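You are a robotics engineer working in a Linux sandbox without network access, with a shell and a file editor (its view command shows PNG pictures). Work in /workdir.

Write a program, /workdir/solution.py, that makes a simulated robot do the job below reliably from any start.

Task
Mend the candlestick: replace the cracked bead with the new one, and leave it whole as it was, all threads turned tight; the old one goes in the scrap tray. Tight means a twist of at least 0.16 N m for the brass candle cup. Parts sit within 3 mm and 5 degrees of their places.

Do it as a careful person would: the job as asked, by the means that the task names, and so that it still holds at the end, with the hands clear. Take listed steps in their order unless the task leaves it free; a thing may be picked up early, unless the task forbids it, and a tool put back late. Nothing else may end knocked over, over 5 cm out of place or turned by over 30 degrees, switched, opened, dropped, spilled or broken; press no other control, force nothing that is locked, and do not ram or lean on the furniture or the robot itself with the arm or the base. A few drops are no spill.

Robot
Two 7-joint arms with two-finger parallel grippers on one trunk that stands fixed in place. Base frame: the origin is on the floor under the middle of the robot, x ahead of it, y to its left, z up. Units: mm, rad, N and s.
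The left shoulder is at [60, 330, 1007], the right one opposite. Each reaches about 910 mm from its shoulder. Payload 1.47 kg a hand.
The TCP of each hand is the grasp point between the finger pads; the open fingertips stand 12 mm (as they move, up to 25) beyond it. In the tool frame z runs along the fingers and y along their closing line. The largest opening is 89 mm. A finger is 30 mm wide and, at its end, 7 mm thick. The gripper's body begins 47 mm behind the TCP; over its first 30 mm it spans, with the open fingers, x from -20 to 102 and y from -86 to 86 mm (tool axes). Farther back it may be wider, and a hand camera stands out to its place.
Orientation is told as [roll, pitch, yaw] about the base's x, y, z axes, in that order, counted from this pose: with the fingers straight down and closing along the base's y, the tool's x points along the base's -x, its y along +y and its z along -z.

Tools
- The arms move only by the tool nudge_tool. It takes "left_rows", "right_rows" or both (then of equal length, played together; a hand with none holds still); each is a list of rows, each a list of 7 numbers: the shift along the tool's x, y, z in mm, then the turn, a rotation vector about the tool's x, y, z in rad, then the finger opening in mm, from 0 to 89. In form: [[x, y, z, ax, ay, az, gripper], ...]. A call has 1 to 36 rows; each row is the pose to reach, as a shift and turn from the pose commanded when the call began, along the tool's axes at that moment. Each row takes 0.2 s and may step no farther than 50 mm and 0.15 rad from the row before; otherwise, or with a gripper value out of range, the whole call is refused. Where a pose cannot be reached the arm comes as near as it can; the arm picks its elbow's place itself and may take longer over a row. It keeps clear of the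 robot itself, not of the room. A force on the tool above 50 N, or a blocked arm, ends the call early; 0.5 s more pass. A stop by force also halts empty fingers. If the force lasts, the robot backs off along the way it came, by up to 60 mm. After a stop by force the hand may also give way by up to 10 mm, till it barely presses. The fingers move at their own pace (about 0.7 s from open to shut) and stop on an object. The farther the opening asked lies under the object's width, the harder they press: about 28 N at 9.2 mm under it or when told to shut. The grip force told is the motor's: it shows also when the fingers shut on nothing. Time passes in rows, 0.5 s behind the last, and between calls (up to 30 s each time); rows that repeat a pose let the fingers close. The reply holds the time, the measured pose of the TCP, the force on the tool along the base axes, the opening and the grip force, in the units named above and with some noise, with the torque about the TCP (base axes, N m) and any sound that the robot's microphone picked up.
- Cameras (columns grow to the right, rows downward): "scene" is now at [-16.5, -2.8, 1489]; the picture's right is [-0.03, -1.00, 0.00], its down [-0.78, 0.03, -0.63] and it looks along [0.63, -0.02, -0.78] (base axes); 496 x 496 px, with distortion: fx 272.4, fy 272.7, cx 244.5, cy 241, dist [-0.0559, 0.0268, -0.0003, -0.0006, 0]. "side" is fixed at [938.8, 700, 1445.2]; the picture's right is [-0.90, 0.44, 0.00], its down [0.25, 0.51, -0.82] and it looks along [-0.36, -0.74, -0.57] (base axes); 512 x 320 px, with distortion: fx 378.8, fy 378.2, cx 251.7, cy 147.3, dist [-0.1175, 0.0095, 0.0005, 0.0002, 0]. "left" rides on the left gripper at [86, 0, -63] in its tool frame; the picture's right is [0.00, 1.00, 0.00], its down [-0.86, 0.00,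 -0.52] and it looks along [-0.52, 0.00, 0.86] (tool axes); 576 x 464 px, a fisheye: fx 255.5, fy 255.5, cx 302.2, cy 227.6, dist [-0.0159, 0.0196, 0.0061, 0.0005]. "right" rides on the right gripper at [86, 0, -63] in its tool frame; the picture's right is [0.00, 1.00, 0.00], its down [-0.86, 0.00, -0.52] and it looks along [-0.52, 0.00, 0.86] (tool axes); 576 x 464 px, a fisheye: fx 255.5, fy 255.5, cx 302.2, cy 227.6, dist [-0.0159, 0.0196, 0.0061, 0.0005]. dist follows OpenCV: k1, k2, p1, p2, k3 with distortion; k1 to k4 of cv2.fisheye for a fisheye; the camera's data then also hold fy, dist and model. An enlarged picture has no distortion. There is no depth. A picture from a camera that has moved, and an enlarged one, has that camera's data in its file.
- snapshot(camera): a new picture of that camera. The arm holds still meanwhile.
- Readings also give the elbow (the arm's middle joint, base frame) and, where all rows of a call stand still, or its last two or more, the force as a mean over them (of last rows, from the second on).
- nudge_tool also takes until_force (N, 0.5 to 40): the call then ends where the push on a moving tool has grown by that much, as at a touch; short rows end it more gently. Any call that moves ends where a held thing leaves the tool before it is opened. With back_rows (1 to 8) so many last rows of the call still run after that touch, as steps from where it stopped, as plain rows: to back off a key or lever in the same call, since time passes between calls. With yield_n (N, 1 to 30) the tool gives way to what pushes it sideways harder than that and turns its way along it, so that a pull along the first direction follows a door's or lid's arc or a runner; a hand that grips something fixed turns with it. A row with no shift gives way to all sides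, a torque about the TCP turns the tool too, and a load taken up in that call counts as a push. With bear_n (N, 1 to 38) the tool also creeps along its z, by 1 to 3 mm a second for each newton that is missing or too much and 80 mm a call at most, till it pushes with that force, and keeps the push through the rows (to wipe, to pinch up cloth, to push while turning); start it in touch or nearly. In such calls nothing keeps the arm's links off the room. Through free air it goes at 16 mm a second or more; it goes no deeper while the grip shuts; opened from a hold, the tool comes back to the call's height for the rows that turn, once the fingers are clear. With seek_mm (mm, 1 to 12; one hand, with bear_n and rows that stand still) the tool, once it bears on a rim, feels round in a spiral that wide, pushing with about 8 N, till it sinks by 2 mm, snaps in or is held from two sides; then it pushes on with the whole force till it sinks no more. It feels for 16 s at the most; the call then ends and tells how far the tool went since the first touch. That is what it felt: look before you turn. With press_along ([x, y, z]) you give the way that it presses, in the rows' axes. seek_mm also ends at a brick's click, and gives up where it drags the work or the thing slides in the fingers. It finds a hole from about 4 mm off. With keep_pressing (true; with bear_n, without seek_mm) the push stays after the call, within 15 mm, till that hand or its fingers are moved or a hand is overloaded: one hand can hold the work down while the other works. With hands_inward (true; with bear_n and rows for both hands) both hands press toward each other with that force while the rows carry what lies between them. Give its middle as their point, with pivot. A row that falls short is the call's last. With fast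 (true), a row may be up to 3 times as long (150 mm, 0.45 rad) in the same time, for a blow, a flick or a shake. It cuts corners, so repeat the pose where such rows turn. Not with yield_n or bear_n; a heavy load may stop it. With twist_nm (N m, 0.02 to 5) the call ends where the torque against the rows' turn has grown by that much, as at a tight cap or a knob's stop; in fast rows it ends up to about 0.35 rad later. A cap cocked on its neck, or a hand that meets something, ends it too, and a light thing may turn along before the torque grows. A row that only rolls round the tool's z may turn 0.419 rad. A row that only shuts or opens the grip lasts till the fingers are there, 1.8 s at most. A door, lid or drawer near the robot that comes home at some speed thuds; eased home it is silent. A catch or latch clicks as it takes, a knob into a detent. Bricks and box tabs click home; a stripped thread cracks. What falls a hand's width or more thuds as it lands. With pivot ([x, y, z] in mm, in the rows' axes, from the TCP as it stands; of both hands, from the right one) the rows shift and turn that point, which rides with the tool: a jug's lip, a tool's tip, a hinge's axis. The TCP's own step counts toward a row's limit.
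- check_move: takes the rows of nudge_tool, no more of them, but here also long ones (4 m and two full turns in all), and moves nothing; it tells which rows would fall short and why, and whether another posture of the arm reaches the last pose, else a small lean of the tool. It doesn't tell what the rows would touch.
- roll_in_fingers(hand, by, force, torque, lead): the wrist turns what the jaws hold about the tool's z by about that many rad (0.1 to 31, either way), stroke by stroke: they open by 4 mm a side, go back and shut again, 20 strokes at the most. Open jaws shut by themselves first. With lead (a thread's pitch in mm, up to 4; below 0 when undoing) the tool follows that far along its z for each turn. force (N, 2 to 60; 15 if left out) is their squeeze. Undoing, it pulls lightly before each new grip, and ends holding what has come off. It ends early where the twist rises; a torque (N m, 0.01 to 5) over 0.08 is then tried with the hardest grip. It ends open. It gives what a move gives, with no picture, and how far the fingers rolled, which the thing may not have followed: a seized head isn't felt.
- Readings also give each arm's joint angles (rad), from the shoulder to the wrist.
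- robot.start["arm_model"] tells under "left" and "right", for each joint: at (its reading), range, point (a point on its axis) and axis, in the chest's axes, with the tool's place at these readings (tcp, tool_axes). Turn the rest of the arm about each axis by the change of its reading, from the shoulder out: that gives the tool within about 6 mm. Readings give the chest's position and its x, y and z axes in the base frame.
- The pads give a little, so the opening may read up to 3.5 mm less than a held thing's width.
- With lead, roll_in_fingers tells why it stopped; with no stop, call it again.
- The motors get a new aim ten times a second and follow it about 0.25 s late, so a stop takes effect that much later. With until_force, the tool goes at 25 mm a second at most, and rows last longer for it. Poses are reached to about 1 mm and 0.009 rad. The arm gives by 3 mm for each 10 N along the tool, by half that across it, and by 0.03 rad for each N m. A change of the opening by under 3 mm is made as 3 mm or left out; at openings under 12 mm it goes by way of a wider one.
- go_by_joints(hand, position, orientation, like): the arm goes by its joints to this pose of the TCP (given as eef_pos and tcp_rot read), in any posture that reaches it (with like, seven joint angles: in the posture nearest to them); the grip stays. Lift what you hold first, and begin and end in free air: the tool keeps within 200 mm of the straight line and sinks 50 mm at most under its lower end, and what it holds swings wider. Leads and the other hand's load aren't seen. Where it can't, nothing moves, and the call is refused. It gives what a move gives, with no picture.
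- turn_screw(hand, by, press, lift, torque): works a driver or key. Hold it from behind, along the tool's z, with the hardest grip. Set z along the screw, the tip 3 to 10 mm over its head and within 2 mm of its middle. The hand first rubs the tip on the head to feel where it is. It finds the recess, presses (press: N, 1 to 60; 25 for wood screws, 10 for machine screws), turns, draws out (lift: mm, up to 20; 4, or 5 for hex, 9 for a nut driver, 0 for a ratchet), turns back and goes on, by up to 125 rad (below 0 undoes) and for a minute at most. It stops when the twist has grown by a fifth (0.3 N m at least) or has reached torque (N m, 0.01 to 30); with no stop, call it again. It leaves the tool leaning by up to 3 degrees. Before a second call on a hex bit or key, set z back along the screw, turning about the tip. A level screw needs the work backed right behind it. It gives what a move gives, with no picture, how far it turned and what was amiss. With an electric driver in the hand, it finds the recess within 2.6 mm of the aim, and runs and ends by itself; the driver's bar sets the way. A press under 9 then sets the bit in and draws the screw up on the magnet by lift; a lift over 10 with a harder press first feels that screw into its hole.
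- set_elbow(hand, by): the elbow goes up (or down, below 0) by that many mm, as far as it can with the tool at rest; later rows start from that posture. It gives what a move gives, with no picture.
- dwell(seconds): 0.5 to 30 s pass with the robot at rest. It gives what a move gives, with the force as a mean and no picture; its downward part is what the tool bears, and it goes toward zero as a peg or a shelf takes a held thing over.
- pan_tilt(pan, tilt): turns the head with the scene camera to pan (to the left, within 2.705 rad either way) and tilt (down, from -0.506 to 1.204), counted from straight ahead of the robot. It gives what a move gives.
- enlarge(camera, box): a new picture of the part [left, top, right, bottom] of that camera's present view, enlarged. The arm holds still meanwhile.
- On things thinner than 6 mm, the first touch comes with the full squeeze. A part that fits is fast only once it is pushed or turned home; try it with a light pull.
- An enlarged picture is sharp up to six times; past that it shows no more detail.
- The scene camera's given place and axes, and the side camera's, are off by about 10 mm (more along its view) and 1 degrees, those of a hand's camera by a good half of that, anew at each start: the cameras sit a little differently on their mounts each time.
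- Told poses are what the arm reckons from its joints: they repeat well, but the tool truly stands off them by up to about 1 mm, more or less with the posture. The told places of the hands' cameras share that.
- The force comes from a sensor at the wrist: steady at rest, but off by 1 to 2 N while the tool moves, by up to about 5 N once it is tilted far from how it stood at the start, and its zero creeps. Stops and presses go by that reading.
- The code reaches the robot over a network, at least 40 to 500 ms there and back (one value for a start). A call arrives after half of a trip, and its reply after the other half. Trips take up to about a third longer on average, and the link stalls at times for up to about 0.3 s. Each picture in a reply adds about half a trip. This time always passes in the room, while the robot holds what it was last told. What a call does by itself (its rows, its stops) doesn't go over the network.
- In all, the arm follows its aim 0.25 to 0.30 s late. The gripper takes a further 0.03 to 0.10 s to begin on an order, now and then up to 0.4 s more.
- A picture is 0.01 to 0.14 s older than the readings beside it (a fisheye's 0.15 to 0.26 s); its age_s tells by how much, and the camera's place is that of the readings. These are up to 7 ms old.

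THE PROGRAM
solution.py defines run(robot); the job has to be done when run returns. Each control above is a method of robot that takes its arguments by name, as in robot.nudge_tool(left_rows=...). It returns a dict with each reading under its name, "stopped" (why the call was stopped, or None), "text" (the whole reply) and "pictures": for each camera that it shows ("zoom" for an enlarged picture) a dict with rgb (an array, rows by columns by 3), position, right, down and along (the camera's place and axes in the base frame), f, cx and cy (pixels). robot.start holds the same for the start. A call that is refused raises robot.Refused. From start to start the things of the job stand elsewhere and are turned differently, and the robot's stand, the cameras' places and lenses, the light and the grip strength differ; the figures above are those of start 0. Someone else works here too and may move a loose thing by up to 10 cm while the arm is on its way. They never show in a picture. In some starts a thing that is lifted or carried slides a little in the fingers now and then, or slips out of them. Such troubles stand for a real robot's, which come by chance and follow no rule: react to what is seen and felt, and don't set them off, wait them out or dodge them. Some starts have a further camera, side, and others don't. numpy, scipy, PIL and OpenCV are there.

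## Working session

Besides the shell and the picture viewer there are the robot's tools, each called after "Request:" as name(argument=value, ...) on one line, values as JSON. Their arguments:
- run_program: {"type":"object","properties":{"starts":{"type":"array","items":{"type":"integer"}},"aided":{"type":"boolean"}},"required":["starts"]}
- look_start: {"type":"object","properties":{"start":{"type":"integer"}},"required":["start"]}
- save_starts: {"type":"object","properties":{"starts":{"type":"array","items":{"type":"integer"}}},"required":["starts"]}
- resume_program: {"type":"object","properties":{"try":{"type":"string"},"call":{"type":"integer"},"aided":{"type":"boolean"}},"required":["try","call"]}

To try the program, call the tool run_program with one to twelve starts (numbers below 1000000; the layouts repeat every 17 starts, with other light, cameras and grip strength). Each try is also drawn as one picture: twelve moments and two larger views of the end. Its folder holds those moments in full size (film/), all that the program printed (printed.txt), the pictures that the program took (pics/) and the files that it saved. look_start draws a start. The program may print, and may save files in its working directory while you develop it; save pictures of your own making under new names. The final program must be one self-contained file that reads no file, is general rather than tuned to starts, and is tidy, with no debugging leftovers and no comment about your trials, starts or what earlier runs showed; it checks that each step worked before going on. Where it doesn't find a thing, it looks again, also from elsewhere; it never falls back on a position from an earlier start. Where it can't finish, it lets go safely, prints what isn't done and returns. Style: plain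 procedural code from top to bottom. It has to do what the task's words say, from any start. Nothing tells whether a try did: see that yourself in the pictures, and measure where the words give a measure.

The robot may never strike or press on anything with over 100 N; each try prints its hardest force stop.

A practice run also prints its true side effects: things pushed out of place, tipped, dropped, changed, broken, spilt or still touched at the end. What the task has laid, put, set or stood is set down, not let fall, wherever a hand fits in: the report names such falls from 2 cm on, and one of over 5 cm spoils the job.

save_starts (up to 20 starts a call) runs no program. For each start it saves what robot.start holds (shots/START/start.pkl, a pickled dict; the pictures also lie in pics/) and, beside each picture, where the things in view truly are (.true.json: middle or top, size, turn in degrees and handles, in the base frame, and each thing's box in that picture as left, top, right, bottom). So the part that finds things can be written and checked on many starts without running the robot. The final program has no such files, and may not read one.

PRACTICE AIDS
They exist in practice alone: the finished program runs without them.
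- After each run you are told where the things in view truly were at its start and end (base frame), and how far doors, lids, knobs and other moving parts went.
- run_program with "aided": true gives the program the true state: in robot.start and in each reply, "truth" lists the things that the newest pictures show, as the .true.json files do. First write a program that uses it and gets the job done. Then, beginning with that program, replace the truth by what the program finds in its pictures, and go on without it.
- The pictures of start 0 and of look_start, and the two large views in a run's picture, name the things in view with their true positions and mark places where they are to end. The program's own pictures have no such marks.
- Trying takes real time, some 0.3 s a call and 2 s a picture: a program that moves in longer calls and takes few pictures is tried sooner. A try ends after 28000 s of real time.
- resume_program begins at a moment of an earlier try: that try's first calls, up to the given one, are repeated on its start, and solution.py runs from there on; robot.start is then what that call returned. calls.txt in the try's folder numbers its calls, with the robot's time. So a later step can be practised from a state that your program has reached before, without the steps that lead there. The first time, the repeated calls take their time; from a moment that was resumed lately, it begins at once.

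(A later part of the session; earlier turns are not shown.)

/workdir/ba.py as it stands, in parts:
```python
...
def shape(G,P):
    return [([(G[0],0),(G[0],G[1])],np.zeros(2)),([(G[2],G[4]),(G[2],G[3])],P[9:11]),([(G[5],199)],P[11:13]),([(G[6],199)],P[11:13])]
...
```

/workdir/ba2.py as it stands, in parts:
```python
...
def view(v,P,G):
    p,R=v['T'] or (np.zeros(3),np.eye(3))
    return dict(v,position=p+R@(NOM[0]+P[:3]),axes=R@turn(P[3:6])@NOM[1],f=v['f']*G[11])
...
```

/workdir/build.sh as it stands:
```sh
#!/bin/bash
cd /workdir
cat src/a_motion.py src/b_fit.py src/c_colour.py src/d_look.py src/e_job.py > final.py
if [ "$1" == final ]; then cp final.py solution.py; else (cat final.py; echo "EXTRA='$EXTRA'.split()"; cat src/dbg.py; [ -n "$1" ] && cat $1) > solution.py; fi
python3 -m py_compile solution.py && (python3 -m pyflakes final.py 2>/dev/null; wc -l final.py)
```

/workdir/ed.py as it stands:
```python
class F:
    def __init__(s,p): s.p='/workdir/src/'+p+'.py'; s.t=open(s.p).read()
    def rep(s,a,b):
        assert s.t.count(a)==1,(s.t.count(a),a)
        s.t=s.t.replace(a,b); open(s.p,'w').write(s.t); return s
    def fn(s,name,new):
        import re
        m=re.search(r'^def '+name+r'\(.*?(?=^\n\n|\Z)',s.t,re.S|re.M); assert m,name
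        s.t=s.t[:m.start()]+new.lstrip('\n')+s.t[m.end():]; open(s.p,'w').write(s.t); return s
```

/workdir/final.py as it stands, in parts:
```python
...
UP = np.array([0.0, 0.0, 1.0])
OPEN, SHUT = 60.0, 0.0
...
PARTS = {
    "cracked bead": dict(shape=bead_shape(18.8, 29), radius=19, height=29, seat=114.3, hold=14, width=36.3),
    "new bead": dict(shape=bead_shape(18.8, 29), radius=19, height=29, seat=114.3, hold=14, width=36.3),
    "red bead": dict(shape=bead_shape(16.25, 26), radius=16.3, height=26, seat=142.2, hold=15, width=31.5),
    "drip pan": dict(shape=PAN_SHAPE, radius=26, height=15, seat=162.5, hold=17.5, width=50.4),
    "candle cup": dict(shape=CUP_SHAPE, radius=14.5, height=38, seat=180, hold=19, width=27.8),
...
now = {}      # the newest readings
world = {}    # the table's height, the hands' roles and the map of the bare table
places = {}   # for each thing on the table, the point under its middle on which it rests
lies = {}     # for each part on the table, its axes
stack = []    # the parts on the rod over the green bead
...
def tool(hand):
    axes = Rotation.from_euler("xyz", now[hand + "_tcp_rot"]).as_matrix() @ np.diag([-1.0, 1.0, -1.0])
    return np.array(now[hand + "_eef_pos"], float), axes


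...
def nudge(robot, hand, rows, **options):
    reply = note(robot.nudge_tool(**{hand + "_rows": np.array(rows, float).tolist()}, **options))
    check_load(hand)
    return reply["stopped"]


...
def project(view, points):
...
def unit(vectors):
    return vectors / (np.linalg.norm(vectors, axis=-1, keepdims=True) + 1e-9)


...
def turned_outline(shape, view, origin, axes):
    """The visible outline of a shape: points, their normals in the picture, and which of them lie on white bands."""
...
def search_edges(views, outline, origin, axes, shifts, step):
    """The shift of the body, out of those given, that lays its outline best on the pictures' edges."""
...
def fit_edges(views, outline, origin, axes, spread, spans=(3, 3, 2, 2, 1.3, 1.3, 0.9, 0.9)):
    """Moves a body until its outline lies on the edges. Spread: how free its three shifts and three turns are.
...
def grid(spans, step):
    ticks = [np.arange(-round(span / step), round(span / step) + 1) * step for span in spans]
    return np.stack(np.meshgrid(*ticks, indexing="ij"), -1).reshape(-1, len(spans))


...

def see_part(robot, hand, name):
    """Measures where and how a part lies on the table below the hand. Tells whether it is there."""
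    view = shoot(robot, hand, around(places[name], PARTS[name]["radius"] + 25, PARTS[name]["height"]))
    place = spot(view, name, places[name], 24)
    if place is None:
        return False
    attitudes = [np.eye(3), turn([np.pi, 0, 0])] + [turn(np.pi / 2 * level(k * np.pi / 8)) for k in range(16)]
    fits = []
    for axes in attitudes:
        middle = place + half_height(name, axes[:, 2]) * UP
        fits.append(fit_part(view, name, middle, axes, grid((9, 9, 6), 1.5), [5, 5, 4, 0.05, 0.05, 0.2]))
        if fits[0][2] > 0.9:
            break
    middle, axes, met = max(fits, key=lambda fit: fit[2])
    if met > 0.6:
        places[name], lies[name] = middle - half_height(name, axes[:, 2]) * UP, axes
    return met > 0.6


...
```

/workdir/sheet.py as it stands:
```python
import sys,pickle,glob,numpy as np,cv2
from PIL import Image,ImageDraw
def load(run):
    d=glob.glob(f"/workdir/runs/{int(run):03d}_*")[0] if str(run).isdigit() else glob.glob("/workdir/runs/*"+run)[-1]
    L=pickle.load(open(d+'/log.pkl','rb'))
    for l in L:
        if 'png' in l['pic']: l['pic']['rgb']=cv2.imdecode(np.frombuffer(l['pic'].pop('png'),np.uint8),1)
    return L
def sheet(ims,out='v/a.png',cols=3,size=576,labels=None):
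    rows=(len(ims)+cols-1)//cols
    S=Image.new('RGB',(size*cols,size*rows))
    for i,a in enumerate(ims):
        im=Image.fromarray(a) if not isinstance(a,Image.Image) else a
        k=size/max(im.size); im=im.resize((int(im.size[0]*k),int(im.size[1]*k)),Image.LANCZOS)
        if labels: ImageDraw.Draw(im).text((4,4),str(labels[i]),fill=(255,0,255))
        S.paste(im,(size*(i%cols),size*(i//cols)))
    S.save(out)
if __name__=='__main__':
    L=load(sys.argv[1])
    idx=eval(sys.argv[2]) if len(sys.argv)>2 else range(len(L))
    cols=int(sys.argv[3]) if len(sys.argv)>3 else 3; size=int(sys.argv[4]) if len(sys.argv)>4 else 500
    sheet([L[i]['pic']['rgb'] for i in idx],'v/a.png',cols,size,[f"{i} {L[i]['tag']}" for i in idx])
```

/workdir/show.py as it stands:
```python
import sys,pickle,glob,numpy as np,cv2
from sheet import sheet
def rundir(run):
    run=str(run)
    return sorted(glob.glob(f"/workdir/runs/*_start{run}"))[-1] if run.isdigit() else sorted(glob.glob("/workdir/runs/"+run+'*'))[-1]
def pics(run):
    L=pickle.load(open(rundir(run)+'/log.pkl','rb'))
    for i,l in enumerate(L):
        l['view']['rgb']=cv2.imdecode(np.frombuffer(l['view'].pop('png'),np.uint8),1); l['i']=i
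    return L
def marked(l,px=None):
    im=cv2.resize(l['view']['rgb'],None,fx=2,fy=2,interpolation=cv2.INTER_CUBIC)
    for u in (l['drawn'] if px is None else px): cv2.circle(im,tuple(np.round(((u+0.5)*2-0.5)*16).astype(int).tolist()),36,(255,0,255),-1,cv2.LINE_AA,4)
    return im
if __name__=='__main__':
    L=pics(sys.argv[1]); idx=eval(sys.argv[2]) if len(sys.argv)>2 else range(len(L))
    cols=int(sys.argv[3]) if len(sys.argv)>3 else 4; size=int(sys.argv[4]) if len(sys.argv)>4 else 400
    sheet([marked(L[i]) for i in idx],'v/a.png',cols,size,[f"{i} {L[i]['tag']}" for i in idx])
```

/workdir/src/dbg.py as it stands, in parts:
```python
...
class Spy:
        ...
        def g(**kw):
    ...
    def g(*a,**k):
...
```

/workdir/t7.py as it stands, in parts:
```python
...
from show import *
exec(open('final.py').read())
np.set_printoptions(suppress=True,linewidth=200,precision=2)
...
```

View /workdir/v/a.png

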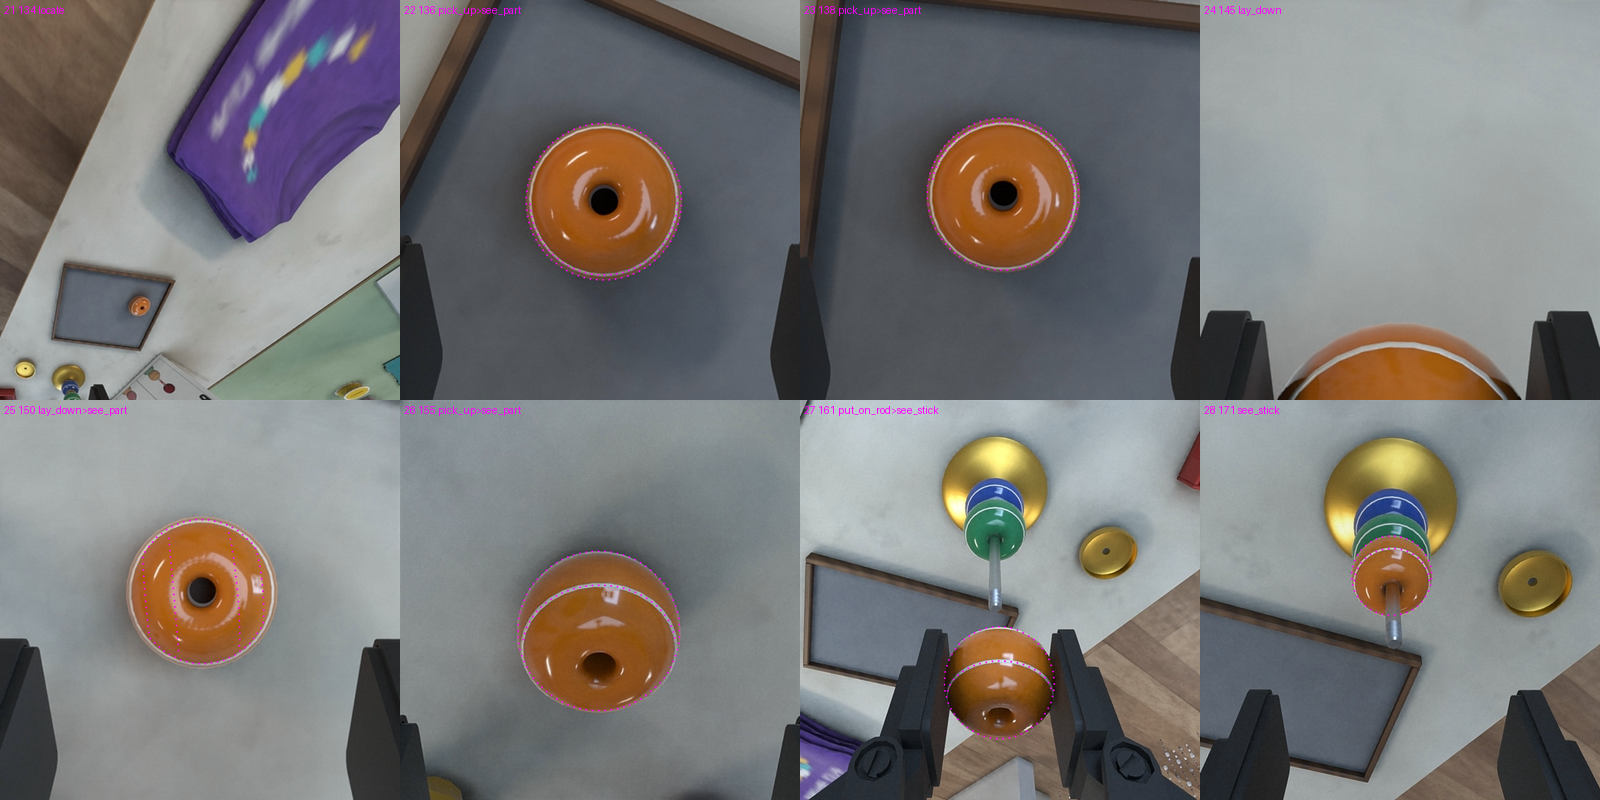

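```bash
cd /workdir && export OMP_NUM_THREADS=1 && cat > t9.py <<'EOF'
import sys,time
from show import *
src=open('final.py').read()
for a in sys.argv[1].split(';'):
    if a: o,n=a.split('=>'); assert o in src; src=src.replace(o,n)
exec(src)
np.set_printoptions(suppress=True,linewidth=200,precision=2)
rng=np.random.default_rng(0)
import copy
def restore(l):
    S=copy.deepcopy(l['state'])
    for k in('now','world','places','held','cameras','lies'): globals()[k].clear(); globals()[k].update(S.get(k,{}))
    stack[:]=S['stack']
_fp=fit_part; METS=[]
def fit_part(*a,**k):
    r=_fp(*a,**k); METS.append(r[2]); return r
for run in sys.argv[2:]:
    for l in pics(run):
        v=l['view']; restore(l); R=[]
        if 'see_part' in l['tag']:
            n=min((n for n in places if n in PARTS),key=lambda n:np.linalg.norm(project(v,places[n])-np.array(v['rgb'].shape[1::-1])/2))
            if 'bead' not in n: continue
            for k in range(3):
                restore(l); METS.clear(); g=places[n].copy(); places[n]=g+rng.uniform(-8,8,3)*[1,1,0]; shoot=lambda *a:v; ok=see_part(None,'',n)
                R.append([*(places[n]-[g[0],g[1],740]),np.degrees(np.arccos(abs(lies.get(n,np.eye(3))[2,2]))),ok,max(METS or [0])])
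        if R:
            R=np.array(R,float); print(run[-8:],l['i'],n,np.median(R,0),'range',np.ptp(R,axis=0))
EOF
ls runs | tail -22 | tr '\n' ' '; (python3 t9.py "" 025_start9 025_start3 024_start8 024_start2 > o1.txt &  python3 t9.py "1) > 0.3=>1) > 0.18" 025_start9 025_start3 024_start8 024_start2 > o2.txt; wait); cat o1.txt; echo; cat o2.txt
```

```text
017_start26 018_start34 019_start0 020_start0 021_start0 022_start1 022_start2 022_start3 022_start4 022_start5 022_start8 022_start9 023_start2 023_start3 023_start8 023_start9 024_start2 024_start3 024_start8 024_start9 025_start3 025_start9 5_start9 15 red bead [-0.14  0.09 -1.42  1.22  1.    1.  ] range [0.09 0.02 0.16 0.13 0.   0.  ]
5_start9 22 new bead [-2.33 -0.25  6.4   0.23  1.    1.  ] range [0.01 0.01 0.06 0.19 0.   0.  ]
5_start9 23 new bead [-0.22 -0.12  6.6   0.27  1.    1.  ] range [0.   0.01 0.02 0.2  0.   0.  ]
5_start9 25 new bead [ 0.31 -0.16  0.97  1.12  1.    1.  ] range [0.06 0.05 0.51 0.2  0.   0.01]
5_start9 26 new bead [-0.53 -0.04 -1.18  1.53  1.    1.  ] range [0.01 0.08 0.18 0.03 0.   0.  ]
5_start9 29 red bead [-0.22  0.37 -0.82  1.41  1.    1.  ] range [0.04 0.07 0.14 0.05 0.   0.  ]
5_start3 16 red bead [-0.2  -0.42  0.75  0.8   1.    1.  ] range [0.05 0.08 0.16 0.03 0.   0.  ]
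5_start3 23 new bead [ 1.47 -2.57  6.5   1.28  1.    1.  ] range [0.04 0.02 0.07 0.02 0.   0.  ]
5_start3 26 red bead [ 0.12 -0.26  0.55  1.22  1.    1.  ] range [0.01 0.   0.01 0.01 0.   0.  ]
5_start3 27 red bead [-0.04  0.47  0.54  1.24  0.    0.  ] range [8.28 9.91 0.   0.   0.   0.  ]
5_start3 30 red bead [ 0.92 -1.12  1.16  1.08  1.    1.  ] range [0.02 0.05 0.09 0.02 0.   0.  ]
4_start8 15 red bead [ 1.21 -0.15 -1.32  1.29  1.    1.  ] range [0.03 0.03 0.07 0.03 0.   0.  ]
4_start2 15 red bead [ 0.54 -0.26  0.65  0.91  1.    1.  ] range [0.01 0.09 0.16 0.06 0.   0.  ]

5_start9 15 red bead [-0.18  0.1  -1.49  1.17  1.    0.96] range [0.09 0.02 0.16 0.09 0.   0.02]
5_start9 22 new bead [-2.33 -0.27  5.85  0.73  1.    1.  ] range [0.59 0.69 5.65 0.7  0.   0.25]
5_start9 23 new bead [-0.19 -0.12  6.45  0.26  1.    1.  ] range [0.01 0.01 0.01 0.07 0.   0.  ]
5_start9 25 new bead [ 0.3  -0.12  0.94  1.32  1.    0.99] range [0.82 0.41 5.69 0.43 0.   0.25]
5_start9 26 new bead [-0.51 -0.13 -1.03  1.5   1.    1.  ] range [0.02 0.02 0.02 0.04 0.   0.  ]
5_start9 29 red bead [-0.15  0.27 -0.6   1.43  1.    1.  ] range [0.04 0.08 0.16 0.05 0.   0.  ]
5_start3 16 red bead [-0.22 -0.46  0.67  0.78  1.    0.96] range [0.05 0.08 0.17 0.01 0.   0.01]
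5_start3 23 new bead [ 1.48 -2.57  6.53  1.28  1.    1.  ] range [0.01 0.01 0.01 0.02 0.   0.  ]
5_start3 26 red bead [ 0.17 -0.27  0.65  1.15  1.    0.99] range [1.46 0.64 2.03 0.16 0.   0.01]
5_start3 27 red bead [-0.04  0.47  0.54  1.24  0.    0.  ] range [8.28 9.91 0.   0.   0.   0.  ]
5_start3 30 red bead [ 0.93 -1.16  1.23  1.09  1.    1.  ] range [0.   0.01 0.01 0.07 0.   0.  ]
4_start8 15 red bead [ 1.21 -0.16 -1.34  1.27  1.    0.95] range [0.02 0.03 0.06 0.02 0.   0.01]
4_start2 15 red bead [ 0.54 -0.23  0.71  0.91  1.    0.98] range [0.02 0.07 0.14 0.04 0.   0.01]
```

```bash
cd /workdir && export OMP_NUM_THREADS=1 && cat > p1.py <<'EOF'
from ed import F
F('d_look').rep('''    middle = search_edges([view], outline, middle, axes, grid((12,), 0.5) * unit(middle - view["position"]), 0.4)
    return fit_edges([view], outline, middle, axes, spread, (0.8, 0.7, 0.6, 0.6))
''','''    sight = unit(middle - view["position"])
    middle = search_edges([view], outline, middle, axes, grid((12,), 0.5) * sight, 0.4)
    fits = {depth: fit_edges([view], outline, middle + depth * sight, axes, spread, (0.8, 0.7, 0.6, 0.6)) for depth in (0, -7, 7)}
    return fits[max(fits, key=lambda depth: fits[depth][2] - 0.015 * abs(depth))]
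''')
F('e_job').rep('''    nudge(robot, hand, np.zeros((8, 7)), bear_n=12, keep_pressing=True, press_along=(tool(hand)[1].T @ -UP).tolist())
''','''    axes, shift = tool(hand)[1], np.zeros(3)
    for _ in range(4):
        nudge(robot, hand, [[*axes.T @ shift, 0, 0, 0, SHUT]] * 8, bear_n=12, keep_pressing=True, press_along=(axes.T @ -UP).tolist())
        sideways = (now[hand + "_force"] - idle) * [1, 1, 0]
        if np.linalg.norm(sideways) < 2.5:
            break
        shift = unit(sideways) * np.clip(np.linalg.norm(sideways) / 6, 0.8, 1.5)
''')
F('e_job').rep('''    world["steadied"] = True
''','''    world["steadied"], idle = True, np.array(now[hand + "_force"])
''')
EOF
python3 p1.py; ./build.sh; sed -i 's/for k in range(3):/for k in range(6):/' t9.py; (python3 t9.py "" 025_start9  > o1.txt &  python3 t9.py "1) > 0.3=>1) > 0.18" 025_start9  > o2.txt; wait); cat o1.txt; echo; cat o2.txt
```

```text
1330 final.py
5_start9 15 red bead [-0.14  0.1  -1.43  1.18  1.    1.  ] range [0.09 0.02 0.16 0.13 0.   0.  ]
5_start9 22 new bead [-2.33 -0.24  6.31  0.63  1.    1.  ] range [0.02 0.03 0.05 0.37 0.   0.  ]
5_start9 23 new bead [-0.23 -0.13  6.54  0.32  1.    1.  ] range [0.01 0.02 0.12 0.37 0.   0.  ]
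5_start9 25 new bead [ 0.3  -0.21  0.9   1.31  1.    1.  ] range [0.14 0.36 4.18 1.01 0.   0.23]
5_start9 26 new bead [-0.53 -0.03 -1.19  1.54  1.    1.  ] range [0.03 0.05 0.11 0.08 0.   0.  ]
5_start9 29 red bead [-0.21  0.36 -0.8   1.35  1.    1.  ] range [0.08 0.12 0.26 0.11 0.   0.  ]

5_start9 15 red bead [-0.15  0.09 -1.45  1.19  1.    0.97] range [0.1  0.02 0.19 0.12 0.   0.02]
5_start9 22 new bead [-2.3  -0.26  6.04  0.76  1.    1.  ] range [0.2  0.09 1.05 1.58 0.   0.  ]
5_start9 23 new bead [-0.2  -0.12  6.46  0.24  1.    1.  ] range [0.27 0.76 2.46 2.76 0.   0.  ]
5_start9 25 new bead [ 0.31 -0.14  0.96  1.38  1.    0.99] range [0.8  0.41 5.96 1.29 0.   0.25]
5_start9 26 new bead [-0.51 -0.11 -1.06  1.51  1.    1.  ] range [0.02 0.08 0.13 0.02 0.   0.  ]
5_start9 29 red bead [-0.14  0.23 -0.54  1.35  1.    1.  ] range [0.04 0.1  0.18 0.09 0.   0.  ]
```

```bash
cd /workdir && export OMP_NUM_THREADS=1 && cat > t10.py <<'EOF'
import sys
sys.argv=[sys.argv[0],sys.argv[1] if len(sys.argv)>1 else ""]
exec(open('t9.py').read())
L=pics('025_start9'); l=L[25]; v=l['view']
_fe=fit_edges; TR=[]
def fit_edges(*a,**k):
    r=_fe(*a,**k); TR.append((round(a[2][2],1),'->',round(r[0][2],1),round(float(r[2]),2))); return r
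for k in range(14):
    restore(l); n='new bead'; g=places[n].copy(); TR.clear()
    m=g+rng.uniform(-4,4,3)*[1,1,0]+14.5*UP
    r=fit_part(v,n,m,np.eye(3),grid((9,9,6),1.5),[5,5,4,.05,.05,.2]); print(r[0],round(r[2],2),[tuple(map(str,t)) for t in TR] if r[2]<.95 else '')
    if r[2]<.95: bad=r
im=marked(l,project(v,turned_outline(PARTS[n]['shape'],v,bad[0],bad[1])[0])); h=im.shape[0]
cv2.imwrite('v/a.png',cv2.resize(im[h//4:3*h//4,h//4:3*h//4,::-1],(900,900)))
EOF
python3 t10.py
```

```text
[ 638.49 -253.71  755.81] 1.0 
[ 638.93 -253.84  753.33] 0.99 
[ 638.54 -254.11  752.91] 0.75 [('753.2', '->', '747.3', '0.71'), ('746.3', '->', '746.5', '0.63'), ('753.3', '->', '752.9', '0.75'), ('739.3', '->', '743.0', '0.62')]
[ 638.6  -253.8   756.28] 1.0 
[ 638.54 -253.82  756.17] 1.0 
[ 638.46 -253.73  755.86] 1.0 
[ 638.48 -253.72  755.82] 1.0 
[ 638.45 -253.74  755.81] 1.0 
[ 638.48 -254.01  752.32] 0.81 [('754.7', '->', '747.4', '0.77'), ('745.9', '->', '746.4', '0.64'), ('752.9', '->', '752.3', '0.81'), ('738.9', '->', '740.2', '0.39')]
[ 638.53 -254.03  752.5 ] 0.83 [('750.2', '->', '746.8', '0.75'), ('746.3', '->', '746.6', '0.66'), ('753.3', '->', '752.5', '0.83'), ('739.3', '->', '743.0', '0.64')]
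[ 638.48 -253.71  755.84] 0.99 
[ 638.6  -253.81  756.32] 1.0 
[ 638.5  -253.71  755.83] 1.0 
[ 638.49 -253.71  755.79] 1.0 
```

View /workdir/v/a.png

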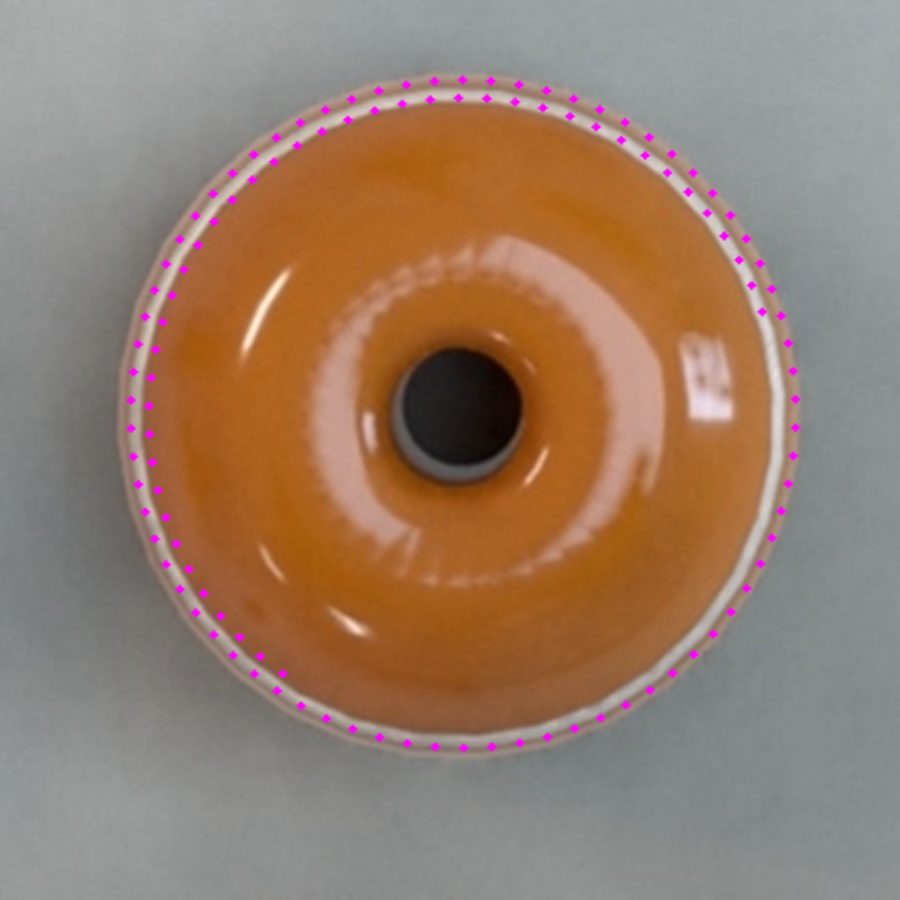

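```bash
cd /workdir && export OMP_NUM_THREADS=1 && python3 - <<'EOF'
from ed import F
F('d_look').rep('for depth in (0, -7, 7)}','for depth in (0, -9, 9)}')
F('d_look').rep('fits[depth][2] - 0.015 * abs(depth)','fits[depth][2] - 0.01 * abs(depth)')
EOF
./build.sh; python3 t10.py 2>&1 | head -14
```

```text
1330 final.py
[ 638.49 -253.71  755.81] 1.0 
[ 638.93 -253.84  753.33] 0.99 
[ 638.82 -254.08  753.59] 0.99 
[ 638.6  -253.8   756.28] 1.0 
[ 638.54 -253.82  756.17] 1.0 
[ 638.46 -253.73  755.86] 1.0 
[ 638.48 -253.72  755.82] 1.0 
[ 638.45 -253.74  755.81] 1.0 
[ 638.44 -254.11  753.11] 0.94 [('754.7', '->', '747.4', '0.77'), ('745.9', '->', '746.4', '0.64'), ('754.9', '->', '753.1', '0.94'), ('736.9', '->', '738.3', '0.33')]
[ 638.52 -254.09  753.5 ] 1.0 
[ 638.48 -253.71  755.84] 0.99 
[ 638.6  -253.81  756.32] 1.0 
[ 638.5  -253.71  755.83] 1.0 
[ 638.49 -253.71  755.79] 1.0 
```

Request:
run_program(starts=[5,2,6,7], aided=true)

```text
start 5: the program ran to its end; ended at 656 s after 275 calls; force stops 0; side effects: none; picture: runs/026_start5/film.png
truly, at the start (base frame, mm): candlestick foot middle [572.0, 146.0, 825.0], turned -131.0 degrees; blue glass bead middle [572.0, 146.0, 783.0], turned -131.0 degrees; green glass bead middle [572.0, 146.0, 824.0], turned -131.0 degrees; new bead middle [851.0, 162.0, 759.0], turned -143.0 degrees; red glass bead middle [572.0, 146.0, 882.0], turned -131.0 degrees; brass drip pan middle [572.0, 146.0, 902.0], turned -131.0 degrees; brass candle cup middle [572.0, 146.0, 920.0], turned -131.0 degrees; cracked bead middle [572.0, 146.0, 854.0], turned -131.0 degrees; scrap tray top [702.0, 32.0, 744.0], turned -174.0 degrees
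truly, at the end (base frame, mm): candlestick foot middle [572.0, 147.0, 825.0], turned -130.0 degrees; blue glass bead middle [572.0, 147.0, 783.0], turned -131.0 degrees; brass spacer middle [572.0, 147.0, 804.0], turned -131.0 degrees; green glass bead middle [572.0, 147.0, 824.0], turned -131.0 degrees; new bead middle [573.0, 147.0, 854.0], turned -115.0 degrees; red glass bead middle [572.0, 147.0, 882.0], turned -113.0 degrees; brass drip pan middle [573.0, 147.0, 902.0], turned 159.0 degrees; brass candle cup middle [572.0, 147.0, 920.0], turned 2.0 degrees; cracked bead middle [696.0, 31.0, 758.0], turned -137.0 degrees; scrap tray top [702.0, 32.0, 744.0], turned -174.0 degrees
The candlestick is mended.

start 2: the program ran to its end; ended at 662 s after 275 calls; force stops 0; side effects: none; picture: runs/026_start2/film.png
truly, at the start (base frame, mm): candlestick foot middle [467.0, -28.0, 825.0], turned -80.0 degrees; blue glass bead middle [467.0, -28.0, 783.0], turned -80.0 degrees; green glass bead middle [467.0, -28.0, 824.0], turned -80.0 degrees; new bead middle [501.0, 214.0, 759.0], turned -60.0 degrees; red glass bead middle [467.0, -28.0, 882.0], turned -80.0 degrees; brass drip pan middle [467.0, -28.0, 902.0], turned -80.0 degrees; brass candle cup middle [467.0, -28.0, 920.0], turned -80.0 degrees; cracked bead middle [467.0, -28.0, 854.0], turned -80.0 degrees; scrap tray top [565.0, -230.0, 744.0], turned -90.0 degrees; repair tray middle [466.0, 165.0, 746.0], turned -60.0 degrees
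truly, at the end (base frame, mm): candlestick foot middle [467.0, -29.0, 825.0], turned -81.0 degrees; blue glass bead middle [467.0, -29.0, 783.0], turned -81.0 degrees; brass spacer middle [467.0, -29.0, 804.0], turned -81.0 degrees; green glass bead middle [467.0, -29.0, 824.0], turned -82.0 degrees; new bead middle [467.0, -28.0, 854.0], turned -61.0 degrees; red glass bead middle [468.0, -29.0, 882.0], turned -75.0 degrees; brass drip pan middle [467.0, -28.0, 902.0], turned -110.0 degrees; brass candle cup middle [467.0, -29.0, 920.0], turned 113.0 degrees; cracked bead middle [563.0, -236.0, 758.0], turned -84.0 degrees; scrap tray top [565.0, -230.0, 744.0], turned -90.0 degrees; folded purple t-shirt middle [495.0, 472.0, 771.0], turned -89.0 degrees; folded purple t-shirt middle [486.0, 475.0, 750.0], turned -91.0 degrees
The candlestick is mended.

start 6: the program ran to its end; ended at 683 s after 303 calls; force stops 0; side effects: none; picture: runs/026_start6/film.png
truly, at the start (base frame, mm): candlestick foot middle [512.0, -75.0, 825.0], turned -58.0 degrees; blue glass bead middle [512.0, -75.0, 783.0], turned -58.0 degrees; green glass bead middle [512.0, -75.0, 824.0], turned -58.0 degrees; new bead middle [471.0, 213.0, 759.0], turned -60.0 degrees; red glass bead middle [512.0, -75.0, 882.0], turned -58.0 degrees; brass drip pan middle [512.0, -75.0, 902.0], turned -58.0 degrees; brass candle cup middle [512.0, -75.0, 920.0], turned -58.0 degrees; cracked bead middle [512.0, -75.0, 854.0], turned -58.0 degrees; scrap tray top [565.0, -230.0, 744.0], turned -90.0 degrees; scrap tray middle [565.0, -230.0, 754.0], turned -90.0 degrees; repair tray middle [436.0, 164.0, 746.0], turned -60.0 degrees
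truly, at the end (base frame, mm): candlestick foot middle [512.0, -76.0, 825.0], turned -59.0 degrees; blue glass bead middle [513.0, -76.0, 783.0], turned -59.0 degrees; brass spacer middle [513.0, -76.0, 804.0], turned -59.0 degrees; green glass bead middle [513.0, -76.0, 824.0], turned -59.0 degrees; new bead middle [512.0, -77.0, 854.0], turned -61.0 degrees; red glass bead middle [512.0, -76.0, 882.0], turned -74.0 degrees; brass drip pan middle [513.0, -76.0, 902.0], turned -81.0 degrees; brass candle cup middle [512.0, -76.0, 920.0], turned 121.0 degrees; cracked bead middle [558.0, -231.0, 758.0], turned -80.0 degrees; scrap tray top [565.0, -230.0, 744.0], turned -90.0 degrees; folded purple t-shirt middle [495.0, 472.0, 771.0], turned -89.0 degrees; folded purple t-shirt middle [486.0, 475.0, 750.0], turned -91.0 degrees
The candlestick is mended.

start 7: the program ran to its end; ended at 618 s after 260 calls; force stops 0; side effects: none; picture: runs/026_start7/film.png
truly, at the start (base frame, mm): candlestick foot middle [476.0, 17.0, 825.0], turned -122.0 degrees; blue glass bead middle [476.0, 17.0, 783.0], turned -122.0 degrees; green glass bead middle [476.0, 17.0, 824.0], turned -122.0 degrees; new bead middle [821.0, 231.0, 759.0], turned -101.0 degrees; red glass bead middle [476.0, 17.0, 882.0], turned -122.0 degrees; brass drip pan middle [476.0, 17.0, 902.0], turned -122.0 degrees; brass candle cup middle [476.0, 17.0, 920.0], turned -122.0 degrees; cracked bead middle [476.0, 17.0, 854.0], turned -122.0 degrees; scrap tray top [655.0, 40.0, 744.0], turned 127.0 degrees
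truly, at the end (base frame, mm): candlestick foot middle [477.0, 17.0, 825.0], turned -124.0 degrees; blue glass bead middle [477.0, 17.0, 783.0], turned -123.0 degrees; brass spacer middle [478.0, 17.0, 804.0], turned -124.0 degrees; green glass bead middle [478.0, 17.0, 824.0], turned -124.0 degrees; new bead middle [477.0, 17.0, 854.0], turned -102.0 degrees; red glass bead middle [478.0, 17.0, 882.0], turned -141.0 degrees; brass drip pan middle [477.0, 17.0, 902.0], turned -88.0 degrees; brass candle cup middle [477.0, 17.0, 920.0], turned 38.0 degrees; cracked bead middle [656.0, 43.0, 758.0], turned -115.0 degrees; scrap tray top [655.0, 40.0, 744.0], turned 127.0 degrees
The candlestick is mended.
```

```bash
cd /workdir && python3 rep.py 026 && grep -h "bear_n" runs/026_start*/log.txt | sed 's/ q \[.*//' | cut -c1-170
```

```text
026_start2 | locate=4 pick_up=4 lay_dow=3 grip_on=4 lift_of=5 recover=0 | looks stick/part=13/9 | survey [0.91, 0.94] stick 0.57 | mount [0.98, 0.97, 0.97, 0.97, 0.94] | part<.9 [0.43, 0.54, 0.51, 0.65, 0.63, 0.32, 0.88, 0.33, 0.61, 0.55, 0.76, 0.88] | h [0.4, 0.8, 0.1, 0.3] | rolled ['24.5'] | tw ['0.24', '0.25', '0.24', '0.32'] | blobmin 0.50 | short 0
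    load ['[-1.48 -0.06 15.24] [-0.31 0.28]', '[ 0.21 0.04 14.63] [ 1.73 -0.45]', '[ 0.4 0.04 17.66] [-0.06 0.31]', '[ 0.39 0.03 17.66] [-0.12 0.28]', '[ 0.58 -0.03 18.61] [-0.32 -0.03]']
026_start5 | locate=4 pick_up=5 lay_dow=4 grip_on=4 lift_of=4 recover=0 | looks stick/part=12/10 | survey [0.93, 0.94] stick 0.61 | mount [0.94, 0.94, 0.94, 0.94] | part<.9 [0.42, 0.46, 0.66, 0.49, 0.89, 0.63, 0.01, 0.67, 0.64, 0.67, 0.29, 0.77] | h [0.7, 1.9, -0.2, 0.1] | rolled ['24.5'] | tw ['0.19', '0.19', '0.23', '0.28'] | blobmin 0.42 | short 0
    load ['[ 0.06 0.15 13.17] [-0.55 -0.2 ]', '[ 1.43 0.13 14.29] [-0.21 -0.27]', '[ 0.74 0.08 17.56] [-0.12 -0.08]', '[ 0.7 0.05 18.2 ] [-0.06 0.27]']
026_start6 | locate=3 pick_up=4 lay_dow=3 grip_on=4 lift_of=11 recover=0 | looks stick/part=19/7 | survey [0.87, 0.87] stick 0.64 | mount [0.97, 0.93, 0.92, 0.93, 0.95] | part<.9 [0.34, 0.49, 0.49, 0.66, 0.57, 0.1, 0.74, 0.8, 0.68, 0.58, 0.79, 0.65] | h [0.2, -0.2, -0.2, -0.1] | rolled ['24.5'] | tw ['0.22', '0.12', '0.25', '0.28'] | blobmin 0.41 | short 0
    load ['[-3.35 -0.8 18.68] [-1.41 2.16]', '[-4.5 -1.04 19.39] [-0.59 2.33]', '[-4.62 -1.07 19.45] [-0.36 2.27]', '[-4.72 -1.08 19.56] [-0.4 2.31]', '[-4.66 -1.06 19.43] [-0.05 2.22]', '[-5.24 -1.21 19.76] [0.4 2.44]', '[-4.89 -1.07 19.61] [0.09 2.06]', '[-4.7 -1.05 19.37] [0.57 2.07]', '[ 1.43 0.06 14.24] [ 1.19 -0.14]', '[ 0.11 0.04 17.44] [-0.03 -0.41]', '[-0.58 0.1 18.98] [0.04 0.01]']
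026_start7 | locate=4 pick_up=4 lay_dow=3 grip_on=4 lift_of=4 recover=0 | looks stick/part=12/8 | survey [0.91, 0.94] stick 0.65 | mount [0.98, 0.98, 0.99, 0.99] | part<.9 [0.34, 0.51, 0.46, 0.6, 0.64, 0.25, 0.72, 0.36, 0.66, 0.4, 0.74, 0.58] | h [0.6, 0.6, 0.2, 0.1] | rolled ['24.3'] | tw ['0.21', '0.24', '0.22', '0.29'] | blobmin 0.44 | short 0
    load ['[-1.43 0.02 15.41] [-0.27 -0.08]', '[ 1.2 0.02 14.67] [ 0.68 -0.05]', '[ 0.44 0.02 17.39] [ 0.05 -0.47]', '[ 0.39 -0.14 19.1 ] [0.1 0.18]']
    #28 nudge l t55.6 [430.1, 5.2, 770.8] [0.701, 0.004, -2.293] F [-4.0, 2.8, 12.0] T [-0.02, 0.06, 0.01] w 0.0 g 22.5
    #29 nudge l t57.8 [430.1, 5.3, 770.7] [0.703, 0.002, -2.293] F [-4.6, 2.2, 13.5] T [-0.08, -0.01, -0.02] w 0.0 g 22.4
    #30 nudge l t60.0 [430.0, 5.3, 770.7] [0.705, 0.004, -2.293] F [-2.3, 1.6, 12.5] T [-0.07, -0.06, -0.01] w 0.0 g 22.2
    #31 nudge l t62.2 [429.9, 5.4, 770.7] [0.709, 0.002, -2.293] F [-0.1, 0.6, 14.0] T [-0.1, -0.07, -0.03] w 0.0 g 22.3
    #225 nudge l t479.0 [432.1, 4.0, 771.6] [0.705, 0.003, -2.29] F [-4.2, 1.8, 11.8] T [-0.1, -0.03, 0.03] w 0.0 g 20.9
    #226 nudge l t481.2 [432.1, 4.1, 771.6] [0.707, 0.005, -2.29] F [-1.6, 0.1, 11.0] T [-0.11, -0.08, 0.04] w 0.0 g 20.9
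    #32 nudge r t68.1 [535.4, 113.2, 771.0] [0.709, 0.0, -0.82] F [-4.4, -5.4, 12.3] T [-0.14, 0.16, 0.03] w 0.0 g 22.2
    #33 nudge r t70.3 [535.4, 113.2, 771.0] [0.709, 0.0, -0.82] F [-4.9, -5.5, 12.5] T [-0.17, 0.14, -0.01] w 0.0 g 22.9
    #34 nudge r t72.5 [535.3, 113.1, 771.0] [0.71, 0.0, -0.82] F [-2.0, -3.3, 11.0] T [-0.1, 0.11, 0.04] w 0.0 g 22.5
    #35 nudge r t74.7 [535.3, 113.0, 771.0] [0.716, 0.0, -0.82] F [-0.5, -2.0, 11.2] T [-0.04, 0.04, 0.03] w 0.0 g 22.5
    #230 nudge r t493.1 [534.9, 113.0, 770.5] [0.709, -0.004, -0.82] F [-4.9, -4.8, 12.0] T [-0.09, 0.1, 0.02] w 0.0 g 21.5
    #231 nudge r t495.3 [534.9, 113.0, 770.5] [0.709, -0.004, -0.82] F [-4.9, -4.6, 12.1] T [-0.12, 0.1, 0.02] w 0.0 g 20.6
    #232 nudge r t497.5 [534.9, 112.9, 770.4] [0.714, -0.003, -0.82] F [-3.3, -3.2, 12.4] T [-0.07, 0.06, 0.0] w 0.0 g 21.4
    #233 nudge r t499.7 [534.8, 112.9, 770.4] [0.715, -0.003, -0.82] F [-1.1, -2.8, 11.9] T [-0.05, 0.07, 0.05] w 0.0 g 21.6
    #33 nudge l t67.5 [475.9, -41.1, 770.9] [0.708, 0.0, -2.302] F [-5.0, 3.6, 12.8] T [-0.11, -0.01, -0.05] w 0.0 g 18.8
    #34 nudge l t69.7 [475.9, -41.0, 770.9] [0.71, 0.0, -2.302] F [-2.1, 1.9, 11.6] T [-0.15, -0.05, -0.05] w 0.0 g 18.7
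    #35 nudge l t72.0 [475.9, -41.0, 770.9] [0.71, 0.0, -2.302] F [-2.1, 1.8, 11.8] T [-0.14, -0.03, -0.04] w 0.0 g 18.6
    #36 nudge l t74.2 [475.8, -40.9, 770.9] [0.714, -0.002, -2.302] F [-0.2, 0.4, 12.5] T [-0.18, -0.1, -0.04] w 0.0 g 18.7
    #264 nudge l t535.5 [477.0, -41.5, 771.1] [0.707, -0.002, -2.3] F [-4.4, 4.2, 12.8] T [-0.17, 0.07, -0.16] w 0.0 g 20.7
    #265 nudge l t537.7 [477.0, -41.5, 771.1] [0.709, -0.002, -2.301] F [-1.7, 2.5, 11.6] T [-0.2, 0.03, -0.14] w 0.0 g 21.1
    #266 nudge l t539.9 [476.9, -41.5, 771.1] [0.712, 0.0, -2.3] F [-0.2, 2.2, 12.7] T [-0.23, -0.02, -0.12] w 0.0 g 20.6
    #267 nudge l t542.1 [476.9, -41.4, 771.0] [0.714, -0.002, -2.3] F [0.4, 0.9, 12.4] T [-0.24, -0.02, -0.13] w 0.0 g 20.7
    #28 nudge r t55.3 [438.4, -13.7, 771.4] [0.703, 0.003, -0.878] F [-4.0, -2.6, 11.4] T [-0.09, -0.06, -0.02] w 0.0 g 22.5
    #29 nudge r t57.5 [438.3, -13.8, 771.4] [0.707, 0.003, -0.878] F [-2.1, -1.0, 10.5] T [-0.01, -0.09, -0.05] w 0.0 g 22.9
    #30 nudge r t59.7 [438.3, -13.8, 771.3] [0.71, 0.004, -0.879] F [-0.8, -0.8, 11.4] T [-0.04, -0.12, 0.0] w 0.0 g 23.0
    #217 nudge r t456.9 [439.2, -14.3, 771.2] [0.705, 0.005, -0.881] F [-3.9, -2.8, 11.6] T [-0.03, -0.07, -0.04] w 0.0 g 20.9
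    #218 nudge r t459.1 [439.2, -14.3, 771.1] [0.711, 0.005, -0.881] F [-2.6, -1.4, 12.1] T [-0.02, -0.13, -0.06] w 0.0 g 21.4
    #219 nudge r t461.2 [439.1, -14.3, 771.1] [0.712, 0.004, -0.883] F [-1.0, -1.3, 11.4] T [0.01, -0.18, -0.06] w 0.0 g 21.1
```

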